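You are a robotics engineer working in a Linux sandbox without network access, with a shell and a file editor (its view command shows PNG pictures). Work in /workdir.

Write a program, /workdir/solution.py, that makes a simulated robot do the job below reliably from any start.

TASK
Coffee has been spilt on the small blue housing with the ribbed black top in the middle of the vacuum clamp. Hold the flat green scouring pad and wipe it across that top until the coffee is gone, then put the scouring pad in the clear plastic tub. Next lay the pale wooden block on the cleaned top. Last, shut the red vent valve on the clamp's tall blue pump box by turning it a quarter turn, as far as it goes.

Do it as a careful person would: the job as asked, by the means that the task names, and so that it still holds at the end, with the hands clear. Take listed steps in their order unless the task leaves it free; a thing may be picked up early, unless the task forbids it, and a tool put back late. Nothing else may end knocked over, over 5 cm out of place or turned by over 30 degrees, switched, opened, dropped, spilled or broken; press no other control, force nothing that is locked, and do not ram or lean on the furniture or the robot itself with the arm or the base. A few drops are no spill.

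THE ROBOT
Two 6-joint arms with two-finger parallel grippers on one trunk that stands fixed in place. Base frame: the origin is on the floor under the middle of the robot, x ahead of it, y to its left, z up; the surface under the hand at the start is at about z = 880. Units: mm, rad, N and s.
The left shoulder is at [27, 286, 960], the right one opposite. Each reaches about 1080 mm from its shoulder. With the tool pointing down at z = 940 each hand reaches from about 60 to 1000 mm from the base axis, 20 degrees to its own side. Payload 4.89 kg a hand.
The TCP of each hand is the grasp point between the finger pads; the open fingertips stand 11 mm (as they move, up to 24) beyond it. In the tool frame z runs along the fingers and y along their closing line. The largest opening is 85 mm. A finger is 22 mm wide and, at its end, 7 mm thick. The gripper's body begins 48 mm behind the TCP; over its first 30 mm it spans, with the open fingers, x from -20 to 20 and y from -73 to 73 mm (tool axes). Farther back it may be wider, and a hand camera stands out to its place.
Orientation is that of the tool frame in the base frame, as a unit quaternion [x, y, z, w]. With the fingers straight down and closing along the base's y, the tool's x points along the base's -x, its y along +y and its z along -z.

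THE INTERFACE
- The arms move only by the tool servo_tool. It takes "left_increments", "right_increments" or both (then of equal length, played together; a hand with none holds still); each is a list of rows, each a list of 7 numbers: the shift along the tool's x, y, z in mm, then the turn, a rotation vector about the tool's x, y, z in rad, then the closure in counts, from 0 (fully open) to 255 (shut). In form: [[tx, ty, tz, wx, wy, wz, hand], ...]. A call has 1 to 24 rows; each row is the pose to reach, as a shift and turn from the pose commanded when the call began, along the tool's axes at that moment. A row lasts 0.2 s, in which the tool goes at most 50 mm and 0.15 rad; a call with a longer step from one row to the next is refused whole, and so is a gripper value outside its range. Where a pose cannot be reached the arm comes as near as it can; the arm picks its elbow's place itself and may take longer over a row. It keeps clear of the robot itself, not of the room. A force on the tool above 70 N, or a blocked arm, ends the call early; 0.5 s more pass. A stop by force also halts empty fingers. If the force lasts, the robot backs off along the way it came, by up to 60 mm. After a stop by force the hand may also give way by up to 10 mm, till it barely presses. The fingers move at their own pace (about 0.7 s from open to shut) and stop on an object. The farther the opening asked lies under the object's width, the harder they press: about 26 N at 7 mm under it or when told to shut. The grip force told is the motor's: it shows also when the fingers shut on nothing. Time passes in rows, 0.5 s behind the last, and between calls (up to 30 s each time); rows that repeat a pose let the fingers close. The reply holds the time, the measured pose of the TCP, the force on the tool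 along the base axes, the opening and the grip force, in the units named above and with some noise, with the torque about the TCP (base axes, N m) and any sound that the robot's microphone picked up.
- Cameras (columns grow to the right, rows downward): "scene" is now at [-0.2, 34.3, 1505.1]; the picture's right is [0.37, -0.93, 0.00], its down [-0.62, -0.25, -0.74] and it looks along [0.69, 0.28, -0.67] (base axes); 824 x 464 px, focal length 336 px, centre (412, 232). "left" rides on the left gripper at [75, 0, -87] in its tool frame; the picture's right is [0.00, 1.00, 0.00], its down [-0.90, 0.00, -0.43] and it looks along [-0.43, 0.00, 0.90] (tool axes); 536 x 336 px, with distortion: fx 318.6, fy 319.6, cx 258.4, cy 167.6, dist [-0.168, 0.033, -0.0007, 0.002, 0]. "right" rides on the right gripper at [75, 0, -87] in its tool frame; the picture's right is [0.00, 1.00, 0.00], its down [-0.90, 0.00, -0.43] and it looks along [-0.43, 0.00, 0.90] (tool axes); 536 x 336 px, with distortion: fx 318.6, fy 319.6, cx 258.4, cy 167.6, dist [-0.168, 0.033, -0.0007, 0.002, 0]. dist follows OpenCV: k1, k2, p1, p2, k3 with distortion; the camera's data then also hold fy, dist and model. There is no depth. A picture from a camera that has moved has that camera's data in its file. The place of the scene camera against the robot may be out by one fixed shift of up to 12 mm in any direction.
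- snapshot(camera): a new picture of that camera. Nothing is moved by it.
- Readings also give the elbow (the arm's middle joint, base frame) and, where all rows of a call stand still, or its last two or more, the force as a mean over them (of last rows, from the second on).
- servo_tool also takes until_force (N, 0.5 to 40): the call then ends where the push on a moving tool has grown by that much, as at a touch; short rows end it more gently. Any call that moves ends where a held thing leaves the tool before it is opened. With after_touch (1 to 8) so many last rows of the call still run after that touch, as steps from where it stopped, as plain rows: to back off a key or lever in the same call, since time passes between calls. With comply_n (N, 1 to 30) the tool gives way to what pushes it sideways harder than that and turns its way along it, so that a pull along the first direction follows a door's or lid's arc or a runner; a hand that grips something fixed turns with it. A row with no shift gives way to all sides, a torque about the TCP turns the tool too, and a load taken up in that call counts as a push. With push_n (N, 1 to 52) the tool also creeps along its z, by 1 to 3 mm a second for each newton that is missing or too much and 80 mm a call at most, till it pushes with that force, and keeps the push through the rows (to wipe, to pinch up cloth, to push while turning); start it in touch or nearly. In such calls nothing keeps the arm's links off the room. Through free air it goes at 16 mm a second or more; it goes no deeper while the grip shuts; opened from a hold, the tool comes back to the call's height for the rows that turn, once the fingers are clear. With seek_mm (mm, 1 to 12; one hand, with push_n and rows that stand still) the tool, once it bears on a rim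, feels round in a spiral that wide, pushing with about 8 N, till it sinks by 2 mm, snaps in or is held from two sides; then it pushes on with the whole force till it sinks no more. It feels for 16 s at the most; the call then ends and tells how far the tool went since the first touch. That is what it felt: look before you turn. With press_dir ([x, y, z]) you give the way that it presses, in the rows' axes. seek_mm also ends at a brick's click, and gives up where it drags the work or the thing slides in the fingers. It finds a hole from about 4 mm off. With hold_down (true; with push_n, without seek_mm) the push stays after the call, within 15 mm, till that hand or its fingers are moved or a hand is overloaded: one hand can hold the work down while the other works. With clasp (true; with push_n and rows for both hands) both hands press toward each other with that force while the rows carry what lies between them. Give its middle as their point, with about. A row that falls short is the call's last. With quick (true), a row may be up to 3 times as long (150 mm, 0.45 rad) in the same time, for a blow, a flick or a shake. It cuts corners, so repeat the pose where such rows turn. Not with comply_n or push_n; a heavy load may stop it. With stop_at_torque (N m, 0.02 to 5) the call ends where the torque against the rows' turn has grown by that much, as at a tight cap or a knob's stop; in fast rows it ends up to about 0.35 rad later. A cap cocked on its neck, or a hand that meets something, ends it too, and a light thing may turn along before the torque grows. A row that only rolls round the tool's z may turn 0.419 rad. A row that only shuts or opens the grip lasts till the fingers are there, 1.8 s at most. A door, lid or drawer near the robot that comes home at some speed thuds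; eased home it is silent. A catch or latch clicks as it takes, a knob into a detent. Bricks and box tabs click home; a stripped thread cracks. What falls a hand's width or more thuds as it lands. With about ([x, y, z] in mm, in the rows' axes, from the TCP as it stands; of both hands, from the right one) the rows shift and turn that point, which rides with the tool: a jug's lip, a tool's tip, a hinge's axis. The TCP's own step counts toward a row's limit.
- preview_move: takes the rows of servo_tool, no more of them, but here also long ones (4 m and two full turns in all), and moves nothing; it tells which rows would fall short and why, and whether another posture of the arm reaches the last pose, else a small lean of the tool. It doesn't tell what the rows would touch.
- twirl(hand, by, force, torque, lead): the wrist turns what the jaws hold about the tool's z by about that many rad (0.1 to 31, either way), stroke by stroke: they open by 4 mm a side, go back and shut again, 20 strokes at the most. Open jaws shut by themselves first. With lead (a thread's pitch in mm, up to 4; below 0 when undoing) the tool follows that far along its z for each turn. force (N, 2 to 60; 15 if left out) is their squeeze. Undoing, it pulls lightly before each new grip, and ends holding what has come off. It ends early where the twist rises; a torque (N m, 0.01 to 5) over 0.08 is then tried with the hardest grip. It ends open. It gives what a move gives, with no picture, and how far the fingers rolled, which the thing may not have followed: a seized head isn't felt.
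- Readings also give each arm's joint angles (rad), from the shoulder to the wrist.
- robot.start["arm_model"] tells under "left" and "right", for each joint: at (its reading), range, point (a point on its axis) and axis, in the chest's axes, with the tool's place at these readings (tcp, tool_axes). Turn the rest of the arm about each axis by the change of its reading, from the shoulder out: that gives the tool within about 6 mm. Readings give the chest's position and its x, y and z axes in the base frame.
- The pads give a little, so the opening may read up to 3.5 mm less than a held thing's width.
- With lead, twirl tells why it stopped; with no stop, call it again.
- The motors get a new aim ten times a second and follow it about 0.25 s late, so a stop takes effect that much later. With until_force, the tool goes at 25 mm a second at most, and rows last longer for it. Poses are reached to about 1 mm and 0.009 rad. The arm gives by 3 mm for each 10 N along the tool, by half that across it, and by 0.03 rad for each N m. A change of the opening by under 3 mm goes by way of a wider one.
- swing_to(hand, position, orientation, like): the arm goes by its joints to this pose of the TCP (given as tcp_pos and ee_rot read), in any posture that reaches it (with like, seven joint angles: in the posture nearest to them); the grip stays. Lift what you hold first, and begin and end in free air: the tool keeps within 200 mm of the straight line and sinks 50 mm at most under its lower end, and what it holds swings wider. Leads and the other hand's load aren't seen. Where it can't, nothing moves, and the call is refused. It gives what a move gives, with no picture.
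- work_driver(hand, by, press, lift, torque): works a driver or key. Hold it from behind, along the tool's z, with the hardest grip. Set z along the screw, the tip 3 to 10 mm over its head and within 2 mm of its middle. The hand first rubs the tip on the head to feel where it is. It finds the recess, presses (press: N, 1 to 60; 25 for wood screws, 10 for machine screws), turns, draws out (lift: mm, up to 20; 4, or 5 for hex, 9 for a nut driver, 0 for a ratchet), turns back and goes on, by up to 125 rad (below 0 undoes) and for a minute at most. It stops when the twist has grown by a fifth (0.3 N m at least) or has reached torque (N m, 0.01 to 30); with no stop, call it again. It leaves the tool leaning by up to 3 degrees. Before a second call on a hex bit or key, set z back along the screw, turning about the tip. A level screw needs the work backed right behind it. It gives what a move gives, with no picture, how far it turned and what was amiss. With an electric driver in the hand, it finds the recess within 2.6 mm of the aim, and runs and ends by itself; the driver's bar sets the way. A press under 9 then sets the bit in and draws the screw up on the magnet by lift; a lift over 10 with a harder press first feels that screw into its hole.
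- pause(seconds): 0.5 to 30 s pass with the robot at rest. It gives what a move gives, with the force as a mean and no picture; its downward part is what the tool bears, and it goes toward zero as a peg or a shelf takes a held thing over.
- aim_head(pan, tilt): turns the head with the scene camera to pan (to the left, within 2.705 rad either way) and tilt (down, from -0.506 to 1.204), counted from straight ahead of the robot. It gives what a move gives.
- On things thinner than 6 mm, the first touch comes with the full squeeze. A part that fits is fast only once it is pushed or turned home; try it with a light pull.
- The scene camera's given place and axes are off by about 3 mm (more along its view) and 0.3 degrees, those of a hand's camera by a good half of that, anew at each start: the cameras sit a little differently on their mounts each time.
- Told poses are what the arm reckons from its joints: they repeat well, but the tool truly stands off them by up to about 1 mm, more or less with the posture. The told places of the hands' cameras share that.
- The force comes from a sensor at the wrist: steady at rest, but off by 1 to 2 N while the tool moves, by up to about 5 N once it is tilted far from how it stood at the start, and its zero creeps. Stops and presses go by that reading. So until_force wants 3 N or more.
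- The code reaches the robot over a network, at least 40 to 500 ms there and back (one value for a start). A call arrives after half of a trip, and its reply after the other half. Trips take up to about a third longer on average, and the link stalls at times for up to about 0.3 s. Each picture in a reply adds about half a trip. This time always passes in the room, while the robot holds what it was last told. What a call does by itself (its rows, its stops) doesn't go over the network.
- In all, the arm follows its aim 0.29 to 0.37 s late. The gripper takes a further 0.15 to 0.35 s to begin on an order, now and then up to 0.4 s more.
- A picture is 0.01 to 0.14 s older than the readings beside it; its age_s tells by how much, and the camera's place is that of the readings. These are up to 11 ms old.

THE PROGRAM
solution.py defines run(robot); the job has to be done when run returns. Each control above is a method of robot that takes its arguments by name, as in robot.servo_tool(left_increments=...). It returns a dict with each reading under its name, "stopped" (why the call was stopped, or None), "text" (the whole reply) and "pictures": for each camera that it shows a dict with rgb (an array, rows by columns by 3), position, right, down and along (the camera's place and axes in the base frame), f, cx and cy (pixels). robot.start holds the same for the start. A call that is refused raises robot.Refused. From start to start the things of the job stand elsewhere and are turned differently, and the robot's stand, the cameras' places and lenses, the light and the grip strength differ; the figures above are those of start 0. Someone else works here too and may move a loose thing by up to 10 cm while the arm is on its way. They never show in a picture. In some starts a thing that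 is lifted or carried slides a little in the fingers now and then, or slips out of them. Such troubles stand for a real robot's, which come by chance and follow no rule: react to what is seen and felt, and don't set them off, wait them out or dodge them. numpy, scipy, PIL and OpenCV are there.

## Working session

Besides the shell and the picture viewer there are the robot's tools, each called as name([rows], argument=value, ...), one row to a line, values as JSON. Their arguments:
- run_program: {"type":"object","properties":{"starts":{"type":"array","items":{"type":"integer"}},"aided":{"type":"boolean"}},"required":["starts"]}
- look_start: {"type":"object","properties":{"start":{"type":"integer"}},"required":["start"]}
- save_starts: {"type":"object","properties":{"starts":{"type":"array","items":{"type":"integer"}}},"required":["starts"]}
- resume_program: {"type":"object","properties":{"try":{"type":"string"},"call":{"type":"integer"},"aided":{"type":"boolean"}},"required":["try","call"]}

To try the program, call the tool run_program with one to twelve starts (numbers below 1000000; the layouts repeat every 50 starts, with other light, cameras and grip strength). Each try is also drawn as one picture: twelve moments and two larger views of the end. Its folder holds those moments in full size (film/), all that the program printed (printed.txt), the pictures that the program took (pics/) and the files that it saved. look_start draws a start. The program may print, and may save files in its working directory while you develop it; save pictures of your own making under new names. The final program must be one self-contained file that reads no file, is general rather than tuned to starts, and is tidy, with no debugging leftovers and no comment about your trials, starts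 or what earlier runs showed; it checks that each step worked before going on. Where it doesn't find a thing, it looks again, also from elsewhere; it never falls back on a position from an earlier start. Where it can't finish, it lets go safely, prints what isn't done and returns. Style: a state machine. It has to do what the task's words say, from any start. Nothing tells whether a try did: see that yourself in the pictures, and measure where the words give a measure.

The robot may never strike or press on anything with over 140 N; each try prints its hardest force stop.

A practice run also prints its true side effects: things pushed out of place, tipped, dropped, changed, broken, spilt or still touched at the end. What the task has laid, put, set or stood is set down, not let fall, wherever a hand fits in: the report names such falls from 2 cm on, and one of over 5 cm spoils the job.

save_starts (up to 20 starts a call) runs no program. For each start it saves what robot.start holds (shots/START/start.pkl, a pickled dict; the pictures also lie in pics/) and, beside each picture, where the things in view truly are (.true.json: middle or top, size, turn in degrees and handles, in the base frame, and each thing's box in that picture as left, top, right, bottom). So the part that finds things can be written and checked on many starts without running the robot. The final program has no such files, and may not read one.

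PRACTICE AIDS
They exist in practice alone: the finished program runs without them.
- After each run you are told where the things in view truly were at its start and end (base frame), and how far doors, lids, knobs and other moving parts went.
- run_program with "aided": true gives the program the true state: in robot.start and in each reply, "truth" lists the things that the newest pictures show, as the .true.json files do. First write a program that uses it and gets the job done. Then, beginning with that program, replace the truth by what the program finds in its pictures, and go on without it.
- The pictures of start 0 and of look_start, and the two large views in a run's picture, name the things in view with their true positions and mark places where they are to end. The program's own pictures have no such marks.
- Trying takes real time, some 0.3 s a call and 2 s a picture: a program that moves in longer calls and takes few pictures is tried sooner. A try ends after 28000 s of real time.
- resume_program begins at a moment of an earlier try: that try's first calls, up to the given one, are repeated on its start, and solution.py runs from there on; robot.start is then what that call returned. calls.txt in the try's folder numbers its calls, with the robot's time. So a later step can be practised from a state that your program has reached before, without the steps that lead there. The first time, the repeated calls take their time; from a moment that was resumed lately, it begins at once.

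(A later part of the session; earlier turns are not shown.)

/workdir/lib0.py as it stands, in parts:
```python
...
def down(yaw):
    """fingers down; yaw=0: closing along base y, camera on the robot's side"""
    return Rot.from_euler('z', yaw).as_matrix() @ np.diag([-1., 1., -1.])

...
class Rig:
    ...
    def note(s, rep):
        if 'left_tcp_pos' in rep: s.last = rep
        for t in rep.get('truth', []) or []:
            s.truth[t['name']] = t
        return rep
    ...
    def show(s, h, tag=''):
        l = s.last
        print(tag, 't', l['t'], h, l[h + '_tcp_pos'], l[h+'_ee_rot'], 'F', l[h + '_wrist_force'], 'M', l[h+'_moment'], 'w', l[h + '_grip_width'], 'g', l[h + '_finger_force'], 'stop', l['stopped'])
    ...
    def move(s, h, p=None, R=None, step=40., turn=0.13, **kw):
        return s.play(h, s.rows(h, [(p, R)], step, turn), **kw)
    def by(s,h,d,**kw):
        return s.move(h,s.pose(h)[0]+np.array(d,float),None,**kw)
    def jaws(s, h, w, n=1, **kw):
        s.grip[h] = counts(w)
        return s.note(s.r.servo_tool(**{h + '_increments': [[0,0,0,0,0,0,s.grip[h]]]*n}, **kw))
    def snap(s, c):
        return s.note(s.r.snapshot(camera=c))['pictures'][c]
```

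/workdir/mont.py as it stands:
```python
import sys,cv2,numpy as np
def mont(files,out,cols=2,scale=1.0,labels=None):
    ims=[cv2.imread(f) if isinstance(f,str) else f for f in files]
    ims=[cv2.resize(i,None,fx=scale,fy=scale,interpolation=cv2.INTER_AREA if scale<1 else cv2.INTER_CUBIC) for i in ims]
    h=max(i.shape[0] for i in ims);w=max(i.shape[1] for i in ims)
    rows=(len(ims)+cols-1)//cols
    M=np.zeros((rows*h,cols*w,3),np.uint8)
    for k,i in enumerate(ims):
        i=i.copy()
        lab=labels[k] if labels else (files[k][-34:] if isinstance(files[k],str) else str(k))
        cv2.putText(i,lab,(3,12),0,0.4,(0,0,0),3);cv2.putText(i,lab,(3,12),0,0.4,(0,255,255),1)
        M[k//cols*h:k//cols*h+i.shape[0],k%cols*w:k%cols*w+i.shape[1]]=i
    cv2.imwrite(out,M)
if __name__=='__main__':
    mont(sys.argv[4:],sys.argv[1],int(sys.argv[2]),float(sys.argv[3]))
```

run_program(starts=[0], aided=true)

```text
start 0: the program ran to its end; ended at 14 s after 13 calls; force stops 0; side effects: scourer was laid on the spill, not wiped over it; picture: runs/003_start0/film.png
truly, at the start (base frame, mm): scouring pad middle [460.0, 170.0, 885.0], turned 171.0 degrees; plastic drip tub middle [365.0, 391.0, 905.0], turned -28.0 degrees; pine offcut middle [774.0, 148.0, 898.0], turned -127.0 degrees; vacuum clamp pod top [508.0, -160.0, 965.0], turned -90.0 degrees; vacuum clamp vent valve middle [773.0, -210.0, 1061.0], turned to 90.0 degrees (shut 0.0, open 90.0); vacuum clamp switch middle [333.0, -80.0, 916.0], slid to 0.0 (shut 0.0, open 14.0)
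truly, at the end (base frame, mm): scouring pad middle [460.0, 170.0, 884.0], turned 170.0 degrees; plastic drip tub middle [365.0, 391.0, 905.0], turned -28.0 degrees; pine offcut middle [774.0, 148.0, 898.0], turned -127.0 degrees; vacuum clamp pod top [508.0, -160.0, 965.0], turned -90.0 degrees; vacuum clamp vent valve middle [773.0, -210.0, 1061.0], turned to 90.0 degrees (shut 0.0, open 90.0); vacuum clamp switch middle [333.0, -80.0, 916.0], slid to 0.0 (shut 0.0, open 14.0); cabinet hinge arm middle [762.0, 349.0, 904.0], turned to -0.0 degrees (shut 0.0, open 100.0); cabinet hinge middle [761.0, 384.0, 891.0], turned -90.0 degrees; cabinet hinge arm middle [762.0, 450.0, 904.0], turned to -0.0 degrees (shut 0.0, open 100.0); cabinet hinge arm middle [833.0, 351.0, 904.0], turned to -0.0 degrees (shut 0.0, open 100.0); cabinet hinge middle [833.0, 386.0, 891.0], turned -91.0 degrees; cabinet hinge middle [761.0, 485.0, 891.0], turned -89.0 degrees
truly, parts that move: vacuum clamp vent valve turns from 0 (shut) to 90 (open) degrees: 90 at the start, 90 to 90 on the way, 90 at the end; vacuum clamp switch slides from 0 (shut) to 14 (open) mm: 0 at the start, 0 to 0 on the way, 0 at the end; cabinet hinge arm turns from 0 (shut) to 100 (open) degrees: -0 at the start, -0 to -0 on the way, -0 at the end; cabinet hinge arm turns from 0 (shut) to 100 (open) degrees: -0 at the start, -0 to -0 on the way, -0 at the end; cabinet hinge arm turns from 0 (shut) to 100 (open) degrees: -0 at the start, -0 to -0 on the way, -0 at the end
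s the tool got
 t 9.9 left [460.3, 169.6, 903.4] [0.079, 0.997, 0.001, 0.002] F [-3.5, 0.5, 16.6] M [0.1, 0.05, 0.01] w 61.1 g 5.0 stop None
t: 9.9
left_tcp_pos: [460.3, 169.6, 903.4]
left_ee_rot: [0.079, 0.997, 0.001, 0.002]
left_wrist_force: [-3.5, 0.5, 16.6]
left_mean force: [-3.11, 0.13, 13.28]
left_moment: [0.1, 0.05, 0.01]
left_grip_width: 61.1
left_finger_force: 5.0
left_joint angles: [0.272, 0.096, 0.0, 2.126, 2.225, 1.573, 0.115]
left_elbow: [97.9, 402.0, 1383.0]
right_tcp_pos: [369.3, -119.1, 1261.0]
right_ee_rot: [0.001, 1.0, 0.0, 0.0]
right_wrist_force: [0.0, 0.1, 0.3]
right_mean force: [-0.33, 0.07, 0.33]
right_moment: [-0.01, 0.0, 0.02]
right_grip_width: 85.1
right_finger_force: 0.1
right_joint angles: [0.456, -0.147, 0.0, 1.4, 1.253, 1.571, 0.457]
right_elbow: [0.9, -441.1, 1379.9]
left joints allow a turn about the tool's z of: [3.142, -2.793]
chest position: [-0.3, -0.1, 960.2]
chest axes: [[1.0, 0.0, 0.0003], [0.0, 1.0, 0.0001], [-0.0003, -0.0001, 1.0]]
head pan, tilt: [0.38, 0.735]
 t 11.9 left [461.6, 169.4, 910.6] [0.079, 0.997, 0.0, 0.0] F [-0.6, 0.1, 2.6] M [0.01, -0.09, -0.01] w 0.0 g 16.3 stop stopped in row 1 (left hand): the held thing left the tool; the commanded pose is now the measured one
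t: 11.9
left_tcp_pos: [461.6, 169.4, 910.6]
left_ee_rot: [0.079, 0.997, 0.0, 0.0]
left_wrist_force: [-0.6, 0.1, 2.6]
left_moment: [0.01, -0.09, -0.01]
left_grip_width: 0.0
left_finger_force: 16.3
left_joint angles: [0.271, 0.087, 0.0, 2.114, 2.201, 1.571, 0.113]
left_elbow: [94.1, 403.1, 1383.0]
right_tcp_pos: [369.7, -119.1, 1260.8]
right_ee_rot: [0.001, 1.0, 0.0, 0.0]
right_wrist_force: [0.2, 0.4, 0.3]
right_moment: [-0.07, 0.03, -0.04]
right_grip_width: 85.1
right_finger_force: 0.1
right_joint angles: [0.456, -0.147, 0.0, 1.4, 1.253, 1.571, 0.457]
right_elbow: [0.9, -441.1, 1379.9]
left joints allow a turn about the tool's z of: [3.142, -2.793]
chest position: [-0.0, -0.1, 960.2]
chest axes: [[1.0, -0.0001, 0.0], [0.0001, 1.0, 0.0], [0.0, 0.0, 1.0]]
head pan, tilt: [0.38, 0.735]
stopped in row 1 (left hand): the held thing left the tool; the commanded pose is now the measured one
 t 13.4 left [460.2, 169.7, 920.6] [0.079, 0.997, 0.0, 0.0] F [-0.6, 0.3, 0.0] M [-0.04, -0.1, -0.01] w 0.0 g 20.2 stop stopped in row 3 (left hand): the held thing left the tool; the commanded pose is now the measured one
{'name': 'scouring pad', 'centre': [460.0, 170.0, 884.0], 'size': [150.0, 100.0, 9.0], 'yaw': 170.0, 'tilt': 0, 'foot_top_z': [880.0, 889.0]}
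```

View /workdir/runs/003_start0/film.png

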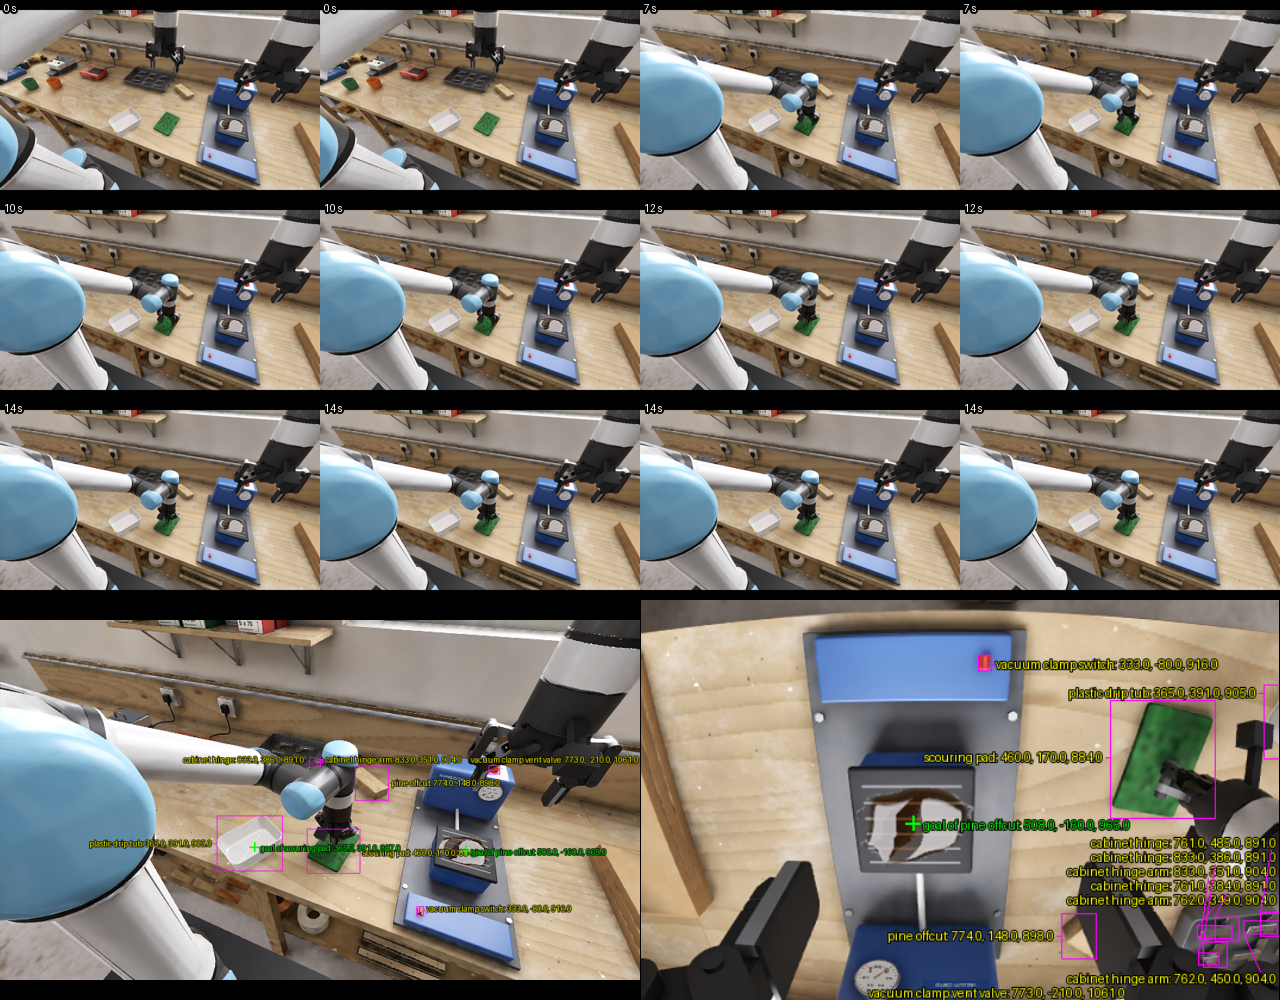

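```bash
cd /workdir; ls -R runs/003_start0 | head -80 | tr '\n' ' '; cat runs/003_start0/calls.txt | cut -c1-200; grep -v '^right\|^chest\|^head\|^left_' runs/003_start0/printed.txt | cut -c1-600 | head -20
```

```text
runs/003_start0: calls.txt film film.png pics printed.txt solution.py  runs/003_start0/film: 00_0s.png 01_0s.png 02_7s.png 03_7s.png 04_10s.png 05_10s.png 06_12s.png 07_12s.png 08_14s.png 09_14s.png 10_14s.png 11_14s.png  runs/003_start0/pics: 000_left.json 000_left.png 000_right.json 000_right.png 000_scene.json 000_scene.png 007_left.json 007_left.png 008_scene.json 008_scene.png 010_left.json 010_left.png 011_scene.json 011_scene.png 013_left.json 013_left.png 014_scene.json 014_scene.png 1 1.9 s servo_tool
2 3.2 s servo_tool
3 4.5 s servo_tool
4 6.8 s servo_tool
5 9.9 s servo_tool
6 10.1 s snapshot
7 10.2 s snapshot
8 11.9 s servo_tool
9 12.0 s snapshot
10 12.2 s snapshot
11 13.4 s servo_tool
12 13.4 s snapshot
13 13.6 s snapshot
[{'name': 'scouring pad', 'centre': [460.0, 170.0, 885.0], 'size': [150.0, 100.0, 9.0], 'yaw': 171.0, 'tilt': 0, 'foot_top_z': [880.0, 889.0]}, {'name': 'plastic drip tub', 'centre': [365.0, 391.0, 905.0], 'size': [160.0, 120.0, 50.0], 'yaw': -28.0, 'tilt': 0, 'foot_top_z': [880.0, 930.0]}, {'name': 'pine offcut', 'centre': [774.0, 148.0, 898.0], 'size': [152.0, 60.0, 36.0], 'yaw': -127.0, 'tilt': 0, 'foot_top_z': [880.0, 916.0]}, {'name': 'vacuum clamp pod', 'top': [508.0, -160.0, 965.0], 'size': [140.0, 140.0], 'yaw': -90.0}, {'name': 'vacuum clamp vent valve', 'centre': [773.0, -210.0, 1061
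 t 1.9 left [459.5, 170.1, 1035.2] [0.078, 0.997, 0.001, -0.002] F [0.0, 0.1, 0.2] M [-0.02, -0.01, 0.02] w 85.1 g 0.0 stop None
t: 1.9
left joints allow a turn about the tool's z of: [3.142, -2.793]
 t 3.2 left [459.7, 170.3, 1035.0] [0.078, 0.997, 0.001, -0.002] F [0.0, 0.2, 0.5] M [-0.03, 0.0, 0.0] w 60.5 g 0.2 stop None
 t 4.5 left [460.3, 170.1, 925.2] [0.079, 0.997, 0.0, 0.001] F [-0.1, 0.0, 0.3] M [0.0, -0.01, 0.0] w 60.5 g 0.0 stop None
 t 6.8 left [460.6, 169.8, 906.9] [0.079, 0.997, 0.0, 0.002] F [-0.7, -0.3, 1.3] M [0.03, -0.04, -0.01] w 60.5 g 0.1 stop stopped in row 9 (left hand): the force on the tool changed by as much as was asked; the commanded pose now lies on the row's line, as far along as the tool got
t: 6.8
left joints allow a turn about the tool's z of: [3.142, -2.793]
stopped in row 9 (left hand): the force on the tool changed by as much as was asked; the commanded pose now lies on the row's line, as far along as the tool got
 t 9.9 left [460.3, 169.6, 903.4] [0.079, 0.997, 0.001, 0.002] F [-3.5, 0.5, 16.6] M [0.1, 0.05, 0.01] w 61.1 g 5.0 stop None
t: 9.9
left joints allow a turn about the tool's z of: [3.142, -2.793]
 t 11.9 left [461.6, 169.4, 910.6] [0.079, 0.997, 0.0, 0.0] F [-0.6, 0.1, 2.6] M [0.01, -0.09, -0.01] w 0.0 g 16.3 stop stopped in row 1 (left hand): the held thing left the tool; the commanded pose is now the measured one
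t: 11.9
left joints allow a turn about the tool's z of: [3.142, -2.793]
stopped in row 1 (left hand): the held thing left the tool; the commanded pose is now the measured one
 t 13.4 left [460.2, 169.7, 920.6] [0.079, 0.997, 0.0, 0.0] F [-0.6, 0.3, 0.0] M [-0.04, -0.1, -0.01] w 0.0 g 20.2 stop stopped in row 3 (left hand): the held thing left the tool; the commanded pose is now the measured one
{'name': 'scouring pad', 'centre': [460.0, 170.0, 884.0], 'size': [150.0, 100.0, 9.0], 'yaw': 170.0, 'tilt': 0, 'foot_top_z': [880.0, 889.0]}
```

```bash
cd /workdir; python3 mont.py /tmp/m.png 3 1 runs/003_start0/pics/0{07,10,13}_left.png
```

```text
(no output)
```

View /tmp/m.png

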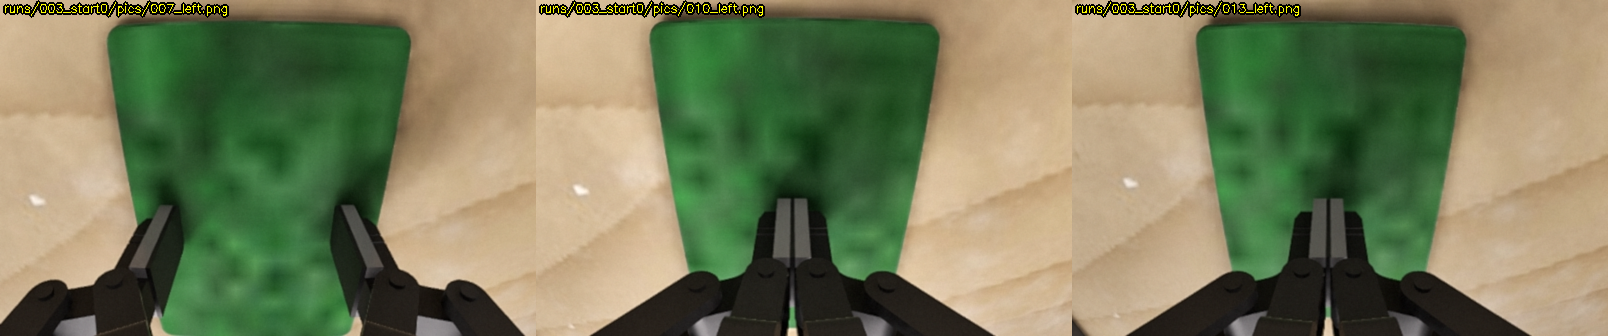

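```bash
cd /workdir; cat > e2.py <<'E'
def run(robot):
    g = Rig(robot)
    h='left'
    def padpose():
        g.snap('left')
        pad = g.truth['scouring pad']; print(pad)
        return np.array(pad['centre']), np.radians((pad['yaw']+90)%180-90)
    c,yaw=padpose()
    R=down(yaw+np.pi/2)
    g.move(h, c+[0,0,150], R)
    g.move(h, c+[0,0,25], R)
    g.move(h, c+[0,0,5], R,step=3,until_force=5); g.show(h)
    g.jaws(h,85,n=8,push_n=35); g.show(h)
    for w in (70,55,40,20,0):
        g.jaws(h,w,n=3,push_n=35); g.show(h)
        if w in (55,0): padpose()
    g.by(h,[0,0,60],step=15); g.show(h)
    g.by(h,[0,0,30],step=15); g.show(h)
    g.jaws(h,85)
    c,yaw=padpose()
    R=down(yaw)
    side=R[:,1]
    R2=R@Rot.from_rotvec([0.085,0,0]).as_matrix()
    print('y axis',R2[:,1])
    p=c+side*12
    g.move(h,p+[0,0,30],R2)
    g.move(h,p+[0,0,0],R2,step=3,until_force=5); g.show(h)
    g.jaws(h,85,n=8,push_n=25); g.show(h)
    padpose()
    for w in (70,55,40,20,0):
        g.jaws(h,w,n=3,push_n=25); g.show(h)
        if w in (55,0): padpose()
    g.by(h,[0,0,60],step=15); g.show(h)
    padpose()
E
cat lib0.py e2.py > solution.py
```

```text
(no output)
```

run_program(starts=[0], aided=true)

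```text
start 0: the program ran to its end; ended at 47 s after 29 calls; force stops 1, the hardest at 70 N; side effects: scourer was laid on the spill, not wiped over it; picture: runs/004_start0/film.png
truly, at the start (base frame, mm): scouring pad middle [460.0, 170.0, 885.0], turned 171.0 degrees; plastic drip tub middle [365.0, 391.0, 905.0], turned -28.0 degrees; pine offcut middle [774.0, 148.0, 898.0], turned -127.0 degrees; vacuum clamp pod top [508.0, -160.0, 965.0], turned -90.0 degrees; vacuum clamp vent valve middle [773.0, -210.0, 1061.0], turned to 90.0 degrees (shut 0.0, open 90.0); vacuum clamp switch middle [333.0, -80.0, 916.0], slid to 0.0 (shut 0.0, open 14.0)
truly, at the end (base frame, mm): scouring pad middle [397.0, 168.0, 884.0], turned 170.0 degrees; plastic drip tub middle [365.0, 391.0, 905.0], turned -28.0 degrees; pine offcut middle [774.0, 148.0, 898.0], turned -127.0 degrees; vacuum clamp pod top [508.0, -160.0, 965.0], turned -90.0 degrees; vacuum clamp vent valve middle [773.0, -210.0, 1061.0], turned to 90.0 degrees (shut 0.0, open 90.0); vacuum clamp switch middle [333.0, -80.0, 916.0], slid to 0.0 (shut 0.0, open 14.0); cabinet hinge arm middle [762.0, 349.0, 904.0], turned to -0.0 degrees (shut 0.0, open 100.0); cabinet hinge middle [761.0, 384.0, 891.0], turned -90.0 degrees; cabinet hinge arm middle [762.0, 450.0, 904.0], turned to -0.0 degrees (shut 0.0, open 100.0)
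truly, parts that move: vacuum clamp vent valve turns from 0 (shut) to 90 (open) degrees: 90 at the start, 90 to 90 on the way, 90 at the end; vacuum clamp switch slides from 0 (shut) to 14 (open) mm: 0 at the start, 0 to 0 on the way, 0 at the end; cabinet hinge arm turns from 0 (shut) to 100 (open) degrees: -0 at the start, -0 to -0 on the way, -0 at the end; cabinet hinge arm turns from 0 (shut) to 100 (open) degrees: -0 at the start, -0 to -0 on the way, -0 at the end; cabinet hinge arm turns from 0 (shut) to 100 (open) degrees: -0 at the start, -0 to -0 on the way, -0 at the end
; the commanded pose is now the measured one
{'name': 'scouring pad', 'centre': [398.0, 173.0, 882.0], 'size': [150.0, 100.0, 9.0], 'yaw': 170.0, 'tilt': 2, 'foot_top_z': [875.0, 890.0]}
 t 26.3 left [461.2, 170.1, 968.9] [-0.649, 0.761, 0.016, -0.012] F [-0.2, -0.1, -0.7] M [0.01, -0.03, 0.0] w 0.0 g 20.7 stop None
 t 27.4 left [461.2, 170.2, 998.6] [-0.649, 0.761, 0.016, -0.012] F [-0.4, -0.4, -0.5] M [0.06, -0.08, -0.01] w 0.0 g 21.2 stop None
{'name': 'scouring pad', 'centre': [398.0, 173.0, 885.0], 'size': [150.0, 100.0, 9.0], 'yaw': 170.0, 'tilt': 0, 'foot_top_z': [880.0, 889.0]}
y axis [ 0.17302125  0.98125228 -0.08489768]
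 t 35.2 left [401.0, 184.5, 895.3] [0.087, 0.995, -0.043, -0.006] F [-0.2, 0.0, 0.7] M [-0.04, -0.1, 0.04] w 84.8 g 0.1 stop stopped in row 10 (left hand): the force on the tool changed by as much as was asked; the commanded pose now lies on the row's line, as far along as the tool got
 t 37.5 left [401.1, 185.0, 893.4] [0.087, 0.996, -0.033, -0.003] F [-4.7, 4.9, 27.2] M [0.69, -0.1, 0.06] w 86.1 g 2.0 stop None
{'name': 'scouring pad', 'centre': [398.0, 173.0, 883.0], 'size': [150.0, 100.0, 9.0], 'yaw': 170.0, 'tilt': 0, 'foot_top_z': [878.0, 887.0]}
 t 39.5 left [401.5, 186.0, 897.9] [0.086, 0.995, -0.043, 0.0] F [-2.7, 7.3, 27.9] M [-0.03, -0.04, 0.08] w 80.0 g 24.8 stop None
 t 40.9 left [401.5, 186.0, 898.0] [0.086, 0.995, -0.044, 0.0] F [-1.8, 7.2, 23.8] M [-0.05, -0.02, 0.06] w 80.0 g 24.6 stop None
{'name': 'scouring pad', 'centre': [399.0, 176.0, 884.0], 'size': [150.0, 100.0, 9.0], 'yaw': 171.0, 'tilt': 0, 'foot_top_z': [880.0, 889.0]}
 t 42.3 left [401.5, 186.0, 898.0] [0.086, 0.995, -0.044, 0.0] F [-1.7, 7.1, 23.8] M [-0.06, -0.04, 0.04] w 80.0 g 24.6 stop None
 t 43.6 left [401.5, 186.0, 898.0] [0.086, 0.995, -0.044, 0.0] F [-1.8, 7.1, 23.6] M [-0.04, -0.01, 0.05] w 80.0 g 24.6 stop None
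 t 44.9 left [401.5, 186.0, 898.0] [0.086, 0.995, -0.044, 0.0] F [-2.4, 7.3, 26.5] M [-0.01, 0.03, 0.05] w 80.0 g 24.2 stop None
{'name': 'scouring pad', 'centre': [399.0, 176.0, 884.0], 'size': [150.0, 100.0, 9.0], 'yaw': 171.0, 'tilt': 0, 'foot_top_z': [880.0, 889.0]}
 t 46.4 left [400.4, 184.3, 914.2] [0.086, 0.995, -0.043, -0.005] F [-0.6, -0.6, 1.1] M [0.07, -0.11, 0.0] w 35.8 g 2.0 stop stopped in row 4 (left hand): the held thing left the tool; the commanded pose is now the measured one
{'name': 'scouring pad', 'centre': [397.0, 168.0, 884.0], 'size': [150.0, 100.0, 9.0], 'yaw': 170.0, 'tilt': 0, 'foot_top_z': [880.0, 889.0]}
```

```bash
cd /workdir; head -12 runs/004_start0/printed.txt | cut -c1-260; python3 mont.py /tmp/m.png 3 1 $(ls runs/004_start0/pics/*_left.png | tail -7 | grep -v xx | sed -n '1,2p;4,7p')
```

```text
{'name': 'scouring pad', 'centre': [460.0, 170.0, 885.0], 'size': [150.0, 100.0, 9.0], 'yaw': 171.0, 'tilt': 0, 'foot_top_z': [880.0, 889.0]}
 t 6.3 left [460.1, 170.5, 899.1] [-0.649, 0.761, 0.001, -0.001] F [-0.2, 0.1, -0.5] M [-0.01, -0.04, 0.0] w 85.1 g 0.1 stop stopped in row 6 (left hand): the force on the tool changed by as much as was asked; the commanded pose now lies on the row's line, as 
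 t 8.6 left [458.7, 170.5, 892.5] [-0.65, 0.76, 0.012, -0.01] F [-11.2, 2.7, 34.5] M [0.32, 1.24, -0.02] w 86.4 g 1.2 stop None
 t 14.7 left [457.9, 170.8, 895.8] [-0.649, 0.76, 0.016, -0.015] F [-14.7, 5.2, 35.2] M [0.31, 1.49, -0.03] w 78.1 g 19.3 stop None
 t 20.8 left [456.2, 170.5, 901.2] [-0.649, 0.761, 0.013, -0.012] F [-18.5, 2.6, 33.8] M [0.27, 1.44, -0.02] w 62.1 g 17.9 stop None
{'name': 'scouring pad', 'centre': [396.0, 173.0, 882.0], 'size': [150.0, 100.0, 9.0], 'yaw': 170.0, 'tilt': 0, 'foot_top_z': [878.0, 887.0]}
 t 22.1 left [457.1, 170.4, 906.5] [-0.649, 0.76, 0.024, -0.018] F [0.1, -0.3, 6.0] M [0.02, 0.15, -0.01] w 40.6 g 2.7 stop stopped in row 1 (left hand): the force on the tool passed its limit at 70 N (the readings are from after the stop); the commanded pose 
 t 23.1 left [458.8, 170.1, 909.9] [-0.649, 0.761, 0.018, -0.015] F [0.9, 0.5, 10.8] M [0.06, -0.1, -0.06] w 21.1 g 2.8 stop stopped in row 1 (left hand): the held thing left the tool; the commanded pose is now the measured one
 t 24.7 left [461.8, 169.8, 910.9] [-0.649, 0.761, 0.016, -0.012] F [-1.3, 0.0, 5.4] M [-0.01, 0.07, -0.01] w 0.0 g 21.0 stop stopped in row 1 (left hand): the held thing left the tool; the commanded pose is now the measured one
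{'name': 'scouring pad', 'centre': [398.0, 173.0, 882.0], 'size': [150.0, 100.0, 9.0], 'yaw': 170.0, 'tilt': 2, 'foot_top_z': [875.0, 890.0]}
 t 26.3 left [461.2, 170.1, 968.9] [-0.649, 0.761, 0.016, -0.012] F [-0.2, -0.1, -0.7] M [0.01, -0.03, 0.0] w 0.0 g 20.7 stop None
 t 27.4 left [461.2, 170.2, 998.6] [-0.649, 0.761, 0.016, -0.012] F [-0.4, -0.4, -0.5] M [0.06, -0.08, -0.01] w 0.0 g 21.2 stop None
```

View /tmp/m.png

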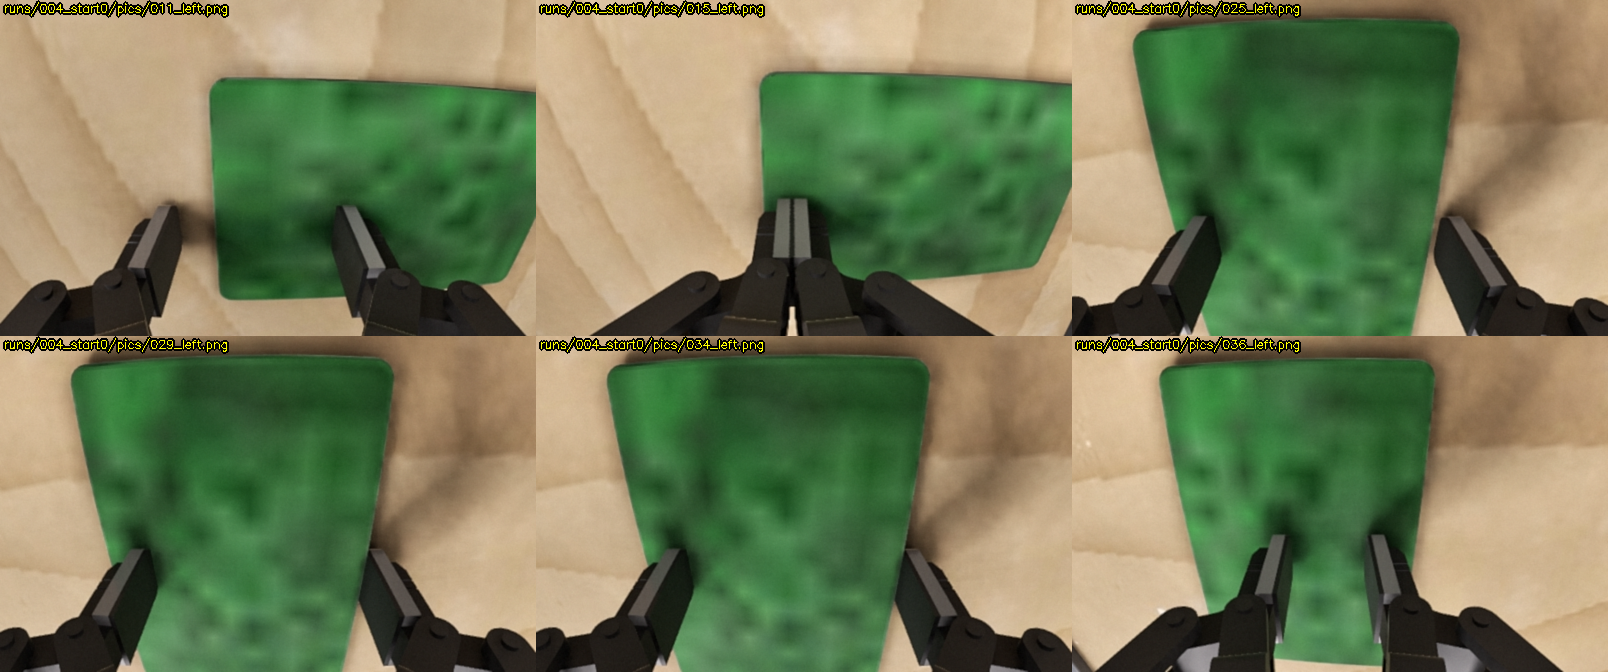

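```bash
cd /workdir; cat > e3.py <<'E'
def run(robot):
    g = Rig(robot)
    h='left'
    def padpose():
        g.snap('left')
        pad = g.truth['scouring pad']; print(pad)
        return np.array(pad['centre']), np.radians((pad['yaw']+90)%180-90)
    for depth,ws in ((24,(72,66,62)),(10,(44,38,30))):
        c,yaw=padpose()
        Rz=Rot.from_euler('z',yaw).as_matrix()
        corner=c+Rz@[75,50,0]
        d=Rz@np.array([1,1,0])/2**.5
        R=down(yaw+np.pi/4)
        p=corner-d*depth
        w0=2*(depth+11)+10
        g.jaws(h,w0)
        g.move(h, p+[0,0,100], R)
        g.move(h, p+[0,0,30], R)
        g.move(h, p+[0,0,0], R,step=3,until_force=4); g.show(h)
        g.by(h,[0,0,4 if depth>20 else 2]); g.show(h)
        for w in ws:
            g.jaws(h,w,n=3); g.show(h)
        padpose()
        g.by(h,[0,0,30],step=10); g.show(h)
        padpose()
        g.note(robot.pause(seconds=5)); g.show(h)
        padpose()
        g.by(h,[0,0,-26],step=10,until_force=4); g.show(h)
        g.jaws(h,85)
        g.by(h,[0,0,100])
E
cat lib0.py e3.py > solution.py
```

```text
(no output)
```

run_program(starts=[0], aided=true)

```text
start 0: the program ran to its end; ended at 50 s after 34 calls; force stops 0; side effects: scourer was laid on the spill, not wiped over it; picture: runs/005_start0/film.png
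truly, at the start (base frame, mm): scouring pad middle [460.0, 170.0, 885.0], turned 171.0 degrees; plastic drip tub middle [365.0, 391.0, 905.0], turned -28.0 degrees; pine offcut middle [774.0, 148.0, 898.0], turned -127.0 degrees; vacuum clamp pod top [508.0, -160.0, 965.0], turned -90.0 degrees; vacuum clamp vent valve middle [773.0, -210.0, 1061.0], turned to 90.0 degrees (shut 0.0, open 90.0); vacuum clamp switch middle [333.0, -80.0, 916.0], slid to 0.0 (shut 0.0, open 14.0)
truly, at the end (base frame, mm): scouring pad middle [454.0, 164.0, 885.0], turned 170.0 degrees; plastic drip tub middle [365.0, 391.0, 905.0], turned -28.0 degrees; pine offcut middle [774.0, 148.0, 898.0], turned -127.0 degrees; vacuum clamp pod top [508.0, -160.0, 965.0], turned -90.0 degrees; vacuum clamp vent valve middle [773.0, -210.0, 1061.0], turned to 90.0 degrees (shut 0.0, open 90.0); cabinet hinge arm middle [762.0, 349.0, 904.0], turned to -0.0 degrees (shut 0.0, open 100.0); cabinet hinge middle [761.0, 384.0, 891.0], turned -90.0 degrees; vacuum clamp switch middle [333.0, -80.0, 916.0], slid to 0.0 (shut 0.0, open 14.0); cabinet hinge arm middle [833.0, 351.0, 904.0], turned to -0.0 degrees (shut 0.0, open 100.0); cabinet hinge arm middle [762.0, 450.0, 904.0], turned to -0.0 degrees (shut 0.0, open 100.0); cabinet hinge middle [833.0, 386.0, 891.0], turned -91.0 degrees; cabinet hinge middle [761.0, 485.0, 891.0], turned -89.0 degrees; cabinet hinge arm middle [834.0, 450.0, 904.0], turned to -0.0 degrees (shut 0.0, open 100.0); hinge tray middle [833.0, 460.0, 900.0], turned -90.0 degrees; cabinet hinge middle [833.0, 485.0, 891.0], turned -89.0 degrees; cabinet hinge arm middle [762.0, 550.0, 904.0], turned to -0.0 degrees (shut 0.0, open 100.0)
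truly, parts that move: vacuum clamp vent valve turns from 0 (shut) to 90 (open) degrees: 90 at the start, 90 to 90 on the way, 90 at the end; vacuum clamp switch slides from 0 (shut) to 14 (open) mm: 0 at the start, 0 to 0 on the way, 0 at the end; cabinet hinge arm turns from 0 (shut) to 100 (open) degrees: -0 at the start, -0 to -0 on the way, -0 at the end; cabinet hinge arm turns from 0 (shut) to 100 (open) degrees: -0 at the start, -0 to -0 on the way, -0 at the end; cabinet hinge arm turns from 0 (shut) to 100 (open) degrees: -0 at the start, -0 to -0 on the way, -0 at the end; cabinet hinge arm turns from 0 (shut) to 100 (open) degrees: -0 at the start, -0 to -0 on the way, -0 at the end; cabinet hinge arm turns from 0 (shut) to 100 (open) degrees: -0 at the start, -0 to -0 on the way, -0 at the end; cabinet hinge arm turns from 0 (shut) to 100 (open) degrees: -0 at the start, -0 to -0 on the way, -0 at the end
 the commanded pose is now the measured one
{'name': 'scouring pad', 'centre': [459.0, 167.0, 885.0], 'size': [150.0, 100.0, 9.0], 'yaw': 170.0, 'tilt': 0, 'foot_top_z': [880.0, 889.0]}
 t 22.1 left [522.9, 193.4, 926.7] [-0.313, 0.95, -0.001, 0.0] F [-0.4, -0.4, -0.3] M [0.05, -0.06, -0.01] w 62.7 g 0.1 stop None
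{'name': 'scouring pad', 'centre': [459.0, 167.0, 885.0], 'size': [150.0, 100.0, 9.0], 'yaw': 170.0, 'tilt': 0, 'foot_top_z': [880.0, 889.0]}
 t 24.0 left [523.0, 193.5, 906.9] [-0.313, 0.95, -0.001, 0.0] F [-0.2, 0.3, 0.2] M [-0.04, -0.05, 0.01] w 62.7 g 0.0 stop stopped in row 3 (left hand): the force on the tool changed by as much as was asked; the commanded pose now lies on the row's line, as far along as the tool got
{'name': 'scouring pad', 'centre': [459.0, 167.0, 885.0], 'size': [150.0, 100.0, 9.0], 'yaw': 170.0, 'tilt': 0, 'foot_top_z': [880.0, 889.0]}
 t 32.5 left [533.5, 197.5, 900.9] [-0.301, 0.954, -0.001, 0.0] F [-0.4, -0.1, 1.0] M [0.0, -0.03, 0.01] w 52.5 g 0.5 stop stopped in row 7 (left hand): the force on the tool changed by as much as was asked; the commanded pose now lies on the row's line, as far along as the tool got
 t 33.4 left [533.5, 197.6, 902.8] [-0.301, 0.954, -0.001, 0.001] F [-0.4, 0.0, -0.3] M [0.0, -0.06, 0.0] w 52.5 g 0.0 stop None
 t 34.9 left [533.5, 197.5, 902.8] [-0.301, 0.954, 0.004, 0.001] F [-0.7, -0.5, -0.3] M [0.06, -0.09, 0.0] w 44.5 g 0.0 stop None
 t 36.6 left [533.6, 197.4, 903.0] [-0.301, 0.954, 0.003, 0.001] F [-0.6, -0.9, 0.4] M [0.09, -0.1, 0.01] w 38.4 g 0.4 stop None
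 t 38.3 left [533.6, 197.4, 903.8] [-0.301, 0.954, 0.002, 0.0] F [-0.1, -1.3, 2.0] M [0.01, -0.07, 0.0] w 30.4 g 0.4 stop None
{'name': 'scouring pad', 'centre': [454.0, 164.0, 885.0], 'size': [150.0, 100.0, 9.0], 'yaw': 169.0, 'tilt': 0, 'foot_top_z': [880.0, 889.0]}
 t 39.8 left [533.0, 197.7, 932.5] [-0.301, 0.954, 0.003, 0.001] F [-0.4, -0.1, -0.4] M [0.01, -0.06, -0.02] w 30.4 g 0.0 stop None
{'name': 'scouring pad', 'centre': [454.0, 164.0, 885.0], 'size': [150.0, 100.0, 9.0], 'yaw': 170.0, 'tilt': 0, 'foot_top_z': [880.0, 889.0]}
 t 45.5 left [533.1, 197.7, 932.5] [-0.301, 0.954, 0.003, 0.001] F [-0.7, 0.1, -0.5] M [-0.01, -0.09, 0.0] w 30.4 g 0.0 stop None
{'name': 'scouring pad', 'centre': [454.0, 164.0, 885.0], 'size': [150.0, 100.0, 9.0], 'yaw': 170.0, 'tilt': 0, 'foot_top_z': [880.0, 889.0]}
 t 47.4 left [533.0, 197.6, 906.5] [-0.301, 0.954, 0.003, 0.001] F [-0.2, -0.1, 0.4] M [0.01, -0.03, 0.0] w 30.4 g 0.1 stop None
```

```bash
cd /workdir; head -10 runs/005_start0/printed.txt | cut -c1-260; python3 mont.py /tmp/m.png 3 1 $(ls runs/005_start0/pics/*_left.png | sed -n '3,4p;7p')
```

```text
{'name': 'scouring pad', 'centre': [460.0, 170.0, 885.0], 'size': [150.0, 100.0, 9.0], 'yaw': 171.0, 'tilt': 0, 'foot_top_z': [880.0, 889.0]}
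 t 8.1 left [523.5, 193.1, 893.3] [-0.308, 0.951, -0.002, 0.001] F [-0.4, -0.6, 1.2] M [0.09, -0.06, 0.0] w 80.3 g 0.6 stop stopped in row 10 (left hand): the force on the tool changed by as much as was asked; the commanded pose now lies on the row's line, as 
 t 9.0 left [523.2, 193.3, 897.2] [-0.308, 0.951, -0.002, 0.001] F [-0.2, -0.2, 0.0] M [0.03, -0.04, 0.0] w 80.3 g 0.1 stop None
 t 10.7 left [523.3, 193.3, 897.2] [-0.312, 0.95, -0.003, 0.001] F [-0.3, 0.0, 0.1] M [0.01, -0.05, -0.01] w 72.3 g 0.0 stop None
 t 12.4 left [523.3, 193.3, 897.7] [-0.312, 0.95, -0.002, 0.0] F [-0.3, -0.4, 1.4] M [0.07, -0.06, -0.02] w 66.6 g 0.4 stop None
 t 14.1 left [523.3, 193.4, 898.1] [-0.312, 0.95, -0.002, 0.0] F [-1.2, 0.0, 3.2] M [0.14, -0.05, 0.0] w 64.6 g 8.7 stop None
{'name': 'scouring pad', 'centre': [459.0, 169.0, 885.0], 'size': [150.0, 100.0, 9.0], 'yaw': 170.0, 'tilt': 0, 'foot_top_z': [880.0, 890.0]}
 t 16.3 left [522.9, 193.4, 926.7] [-0.313, 0.95, -0.001, 0.0] F [-0.1, -0.2, -0.2] M [0.03, -0.01, -0.01] w 62.7 g 0.1 stop stopped in row 3 (left hand): the held thing left the tool; the commanded pose is now the measured one
{'name': 'scouring pad', 'centre': [459.0, 167.0, 885.0], 'size': [150.0, 100.0, 9.0], 'yaw': 170.0, 'tilt': 0, 'foot_top_z': [880.0, 889.0]}
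 t 22.1 left [522.9, 193.4, 926.7] [-0.313, 0.95, -0.001, 0.0] F [-0.4, -0.4, -0.3] M [0.05, -0.06, -0.01] w 62.7 g 0.1 stop None
```

View /tmp/m.png

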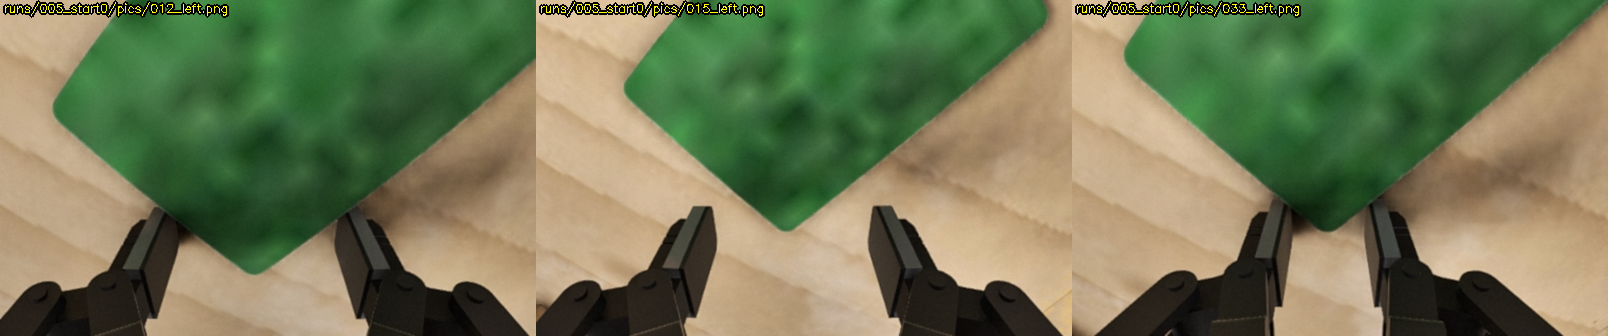

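```bash
cd /workdir; cat > e4.py <<'E'
def run(robot):
    g = Rig(robot)
    r=robot.aim_head(pan=0.,tilt=1.2); print(list(r.get('pictures',{}).keys()), r['t']); g.snap('scene')
    robot.aim_head(pan=0.9,tilt=1.2); g.snap('scene')
    h='right'
    R=Rot.from_euler('y',0.9).as_matrix()@down(np.pi*0.5)
    R=Rot.from_euler('z',-0.6).as_matrix()@R
    g.move(h,[520,-200,1200],R); g.show(h)
    g.snap(h)
    R=Rot.from_euler('y',1.3).as_matrix()@down(np.pi*0.5)
    R=Rot.from_euler('z',0.2).as_matrix()@R
    g.move(h,[470,-150,1200],R); g.show(h)
    g.snap(h)
    r=robot.preview_move(left_increments=[[0,0,300,0,0,0,0],[300,0,300,0,0,0,0],[400,-150,300,0,0,0,0]])
    print(r)
E
cat lib0.py e4.py > solution.py
```

```text
(no output)
```

run_program(starts=[17], aided=true)

```text
start 17: the program ran to its end; ended at 11 s after 9 calls; force stops 0; side effects: scourer was laid on the spill, not wiped over it; picture: runs/006_start17/film.png
truly, at the start (base frame, mm): scouring pad middle [270.0, 92.0, 885.0], turned 90.0 degrees; plastic drip tub middle [495.0, 362.0, 905.0], turned -11.0 degrees; pine offcut middle [431.0, 110.0, 898.0], turned 51.0 degrees; vacuum clamp pod top [458.0, -260.0, 965.0], turned -90.0 degrees; vacuum clamp vent valve middle [723.0, -310.0, 1061.0], turned to 90.0 degrees (shut 0.0, open 90.0); vacuum clamp switch middle [283.0, -180.0, 916.0], slid to 0.0 (shut 0.0, open 14.0)
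truly, at the end (base frame, mm): scouring pad middle [270.0, 92.0, 885.0], turned 90.0 degrees; plastic drip tub middle [495.0, 362.0, 905.0], turned -11.0 degrees; pine offcut middle [431.0, 110.0, 898.0], turned 51.0 degrees; vacuum clamp pod top [458.0, -260.0, 965.0], turned -90.0 degrees; vacuum clamp switch middle [283.0, -180.0, 916.0], slid to 0.0 (shut 0.0, open 14.0)
truly, parts that move: vacuum clamp vent valve turns from 0 (shut) to 90 (open) degrees: 90 at the start, 90 to 90 on the way, 90 at the end; vacuum clamp switch slides from 0 (shut) to 14 (open) mm: 0 at the start, 0 to 0 on the way, 0 at the end
[] 1.4
 t 7.2 right [520.1, -199.7, 1199.9] [-0.422, 0.795, 0.386, -0.203] F [-1.1, -2.0, -0.3] M [0.28, -0.12, -0.24] w 85.2 g 0.1 stop None
 t 9.9 right [470.7, -149.9, 1200.3] [0.616, -0.505, -0.381, 0.469] F [-1.1, -2.3, -1.2] M [0.12, 0.1, -0.31] w 85.2 g 0.0 stop None
{'stopped': None, 'text': "left hand would fall short: row 3 (row 3: the arm would meet the robot's body; short by 90.0 mm and 0.0 rad; no clear posture reaches the last pose from here; it does with the tool turned by [0.192, 0.192, 0.0] rad about the base axes)", 'left hand would fall short': "row 3 (row 3: the arm would meet the robot's body; short by 90.0 mm and 0.0 rad; no clear posture reaches the last pose from here; it does with the tool turned by [0.192, 0.192, 0.0] rad about the base axes)", 'truth': [{'name': 'scouring pad', 'centre': [270.0, 92.0, 885.0], 'size': [150.0, 100.0, 9.0], 'yaw': 90.0, 'tilt': 0, 'foot_top_z': [880.0, 889.0]}, {'name': 'plastic drip tub', 'centre': [495.0, 362.0, 905.0], 'size': [160.0, 120.0, 50.0], 'yaw': -11.0, 'tilt': 0, 'foot_top_z': [880.0, 930.0]}, {'name': 'pine offcut', 'centre': [431.0, 110.0, 898.0], 'size': [152.0, 60.0, 36.0], 'yaw':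 51.0, 'tilt': 0, 'foot_top_z': [880.0, 916.0]}, {'name': 'vacuum clamp pod', 'top': [458.0, -260.0, 965.0], 'size': [140.0, 140.0], 'yaw': -90.0}, {'name': 'vacuum clamp switch', 'centre': [283.0, -180.0, 916.0], 'handles': [[283.0, -180.0, 921.0]], 'moves': 'slides', 'axis': [0.0, -1.0, 0.0], 'now': 0.0, 'shut_open': [0.0, 14.0]}], 'pictures': {}}
```

```bash
cd /workdir; ls runs/006_start17/pics/*.png; python3 mont.py /tmp/m.png 2 1 $(ls runs/006_start17/pics/*.png | tail -4)
```

```text
runs/006_start17/pics/000_left.png
runs/006_start17/pics/000_right.png
runs/006_start17/pics/000_scene.png
runs/006_start17/pics/002_scene.png
runs/006_start17/pics/004_scene.png
runs/006_start17/pics/006_right.png
runs/006_start17/pics/009_right.png
```

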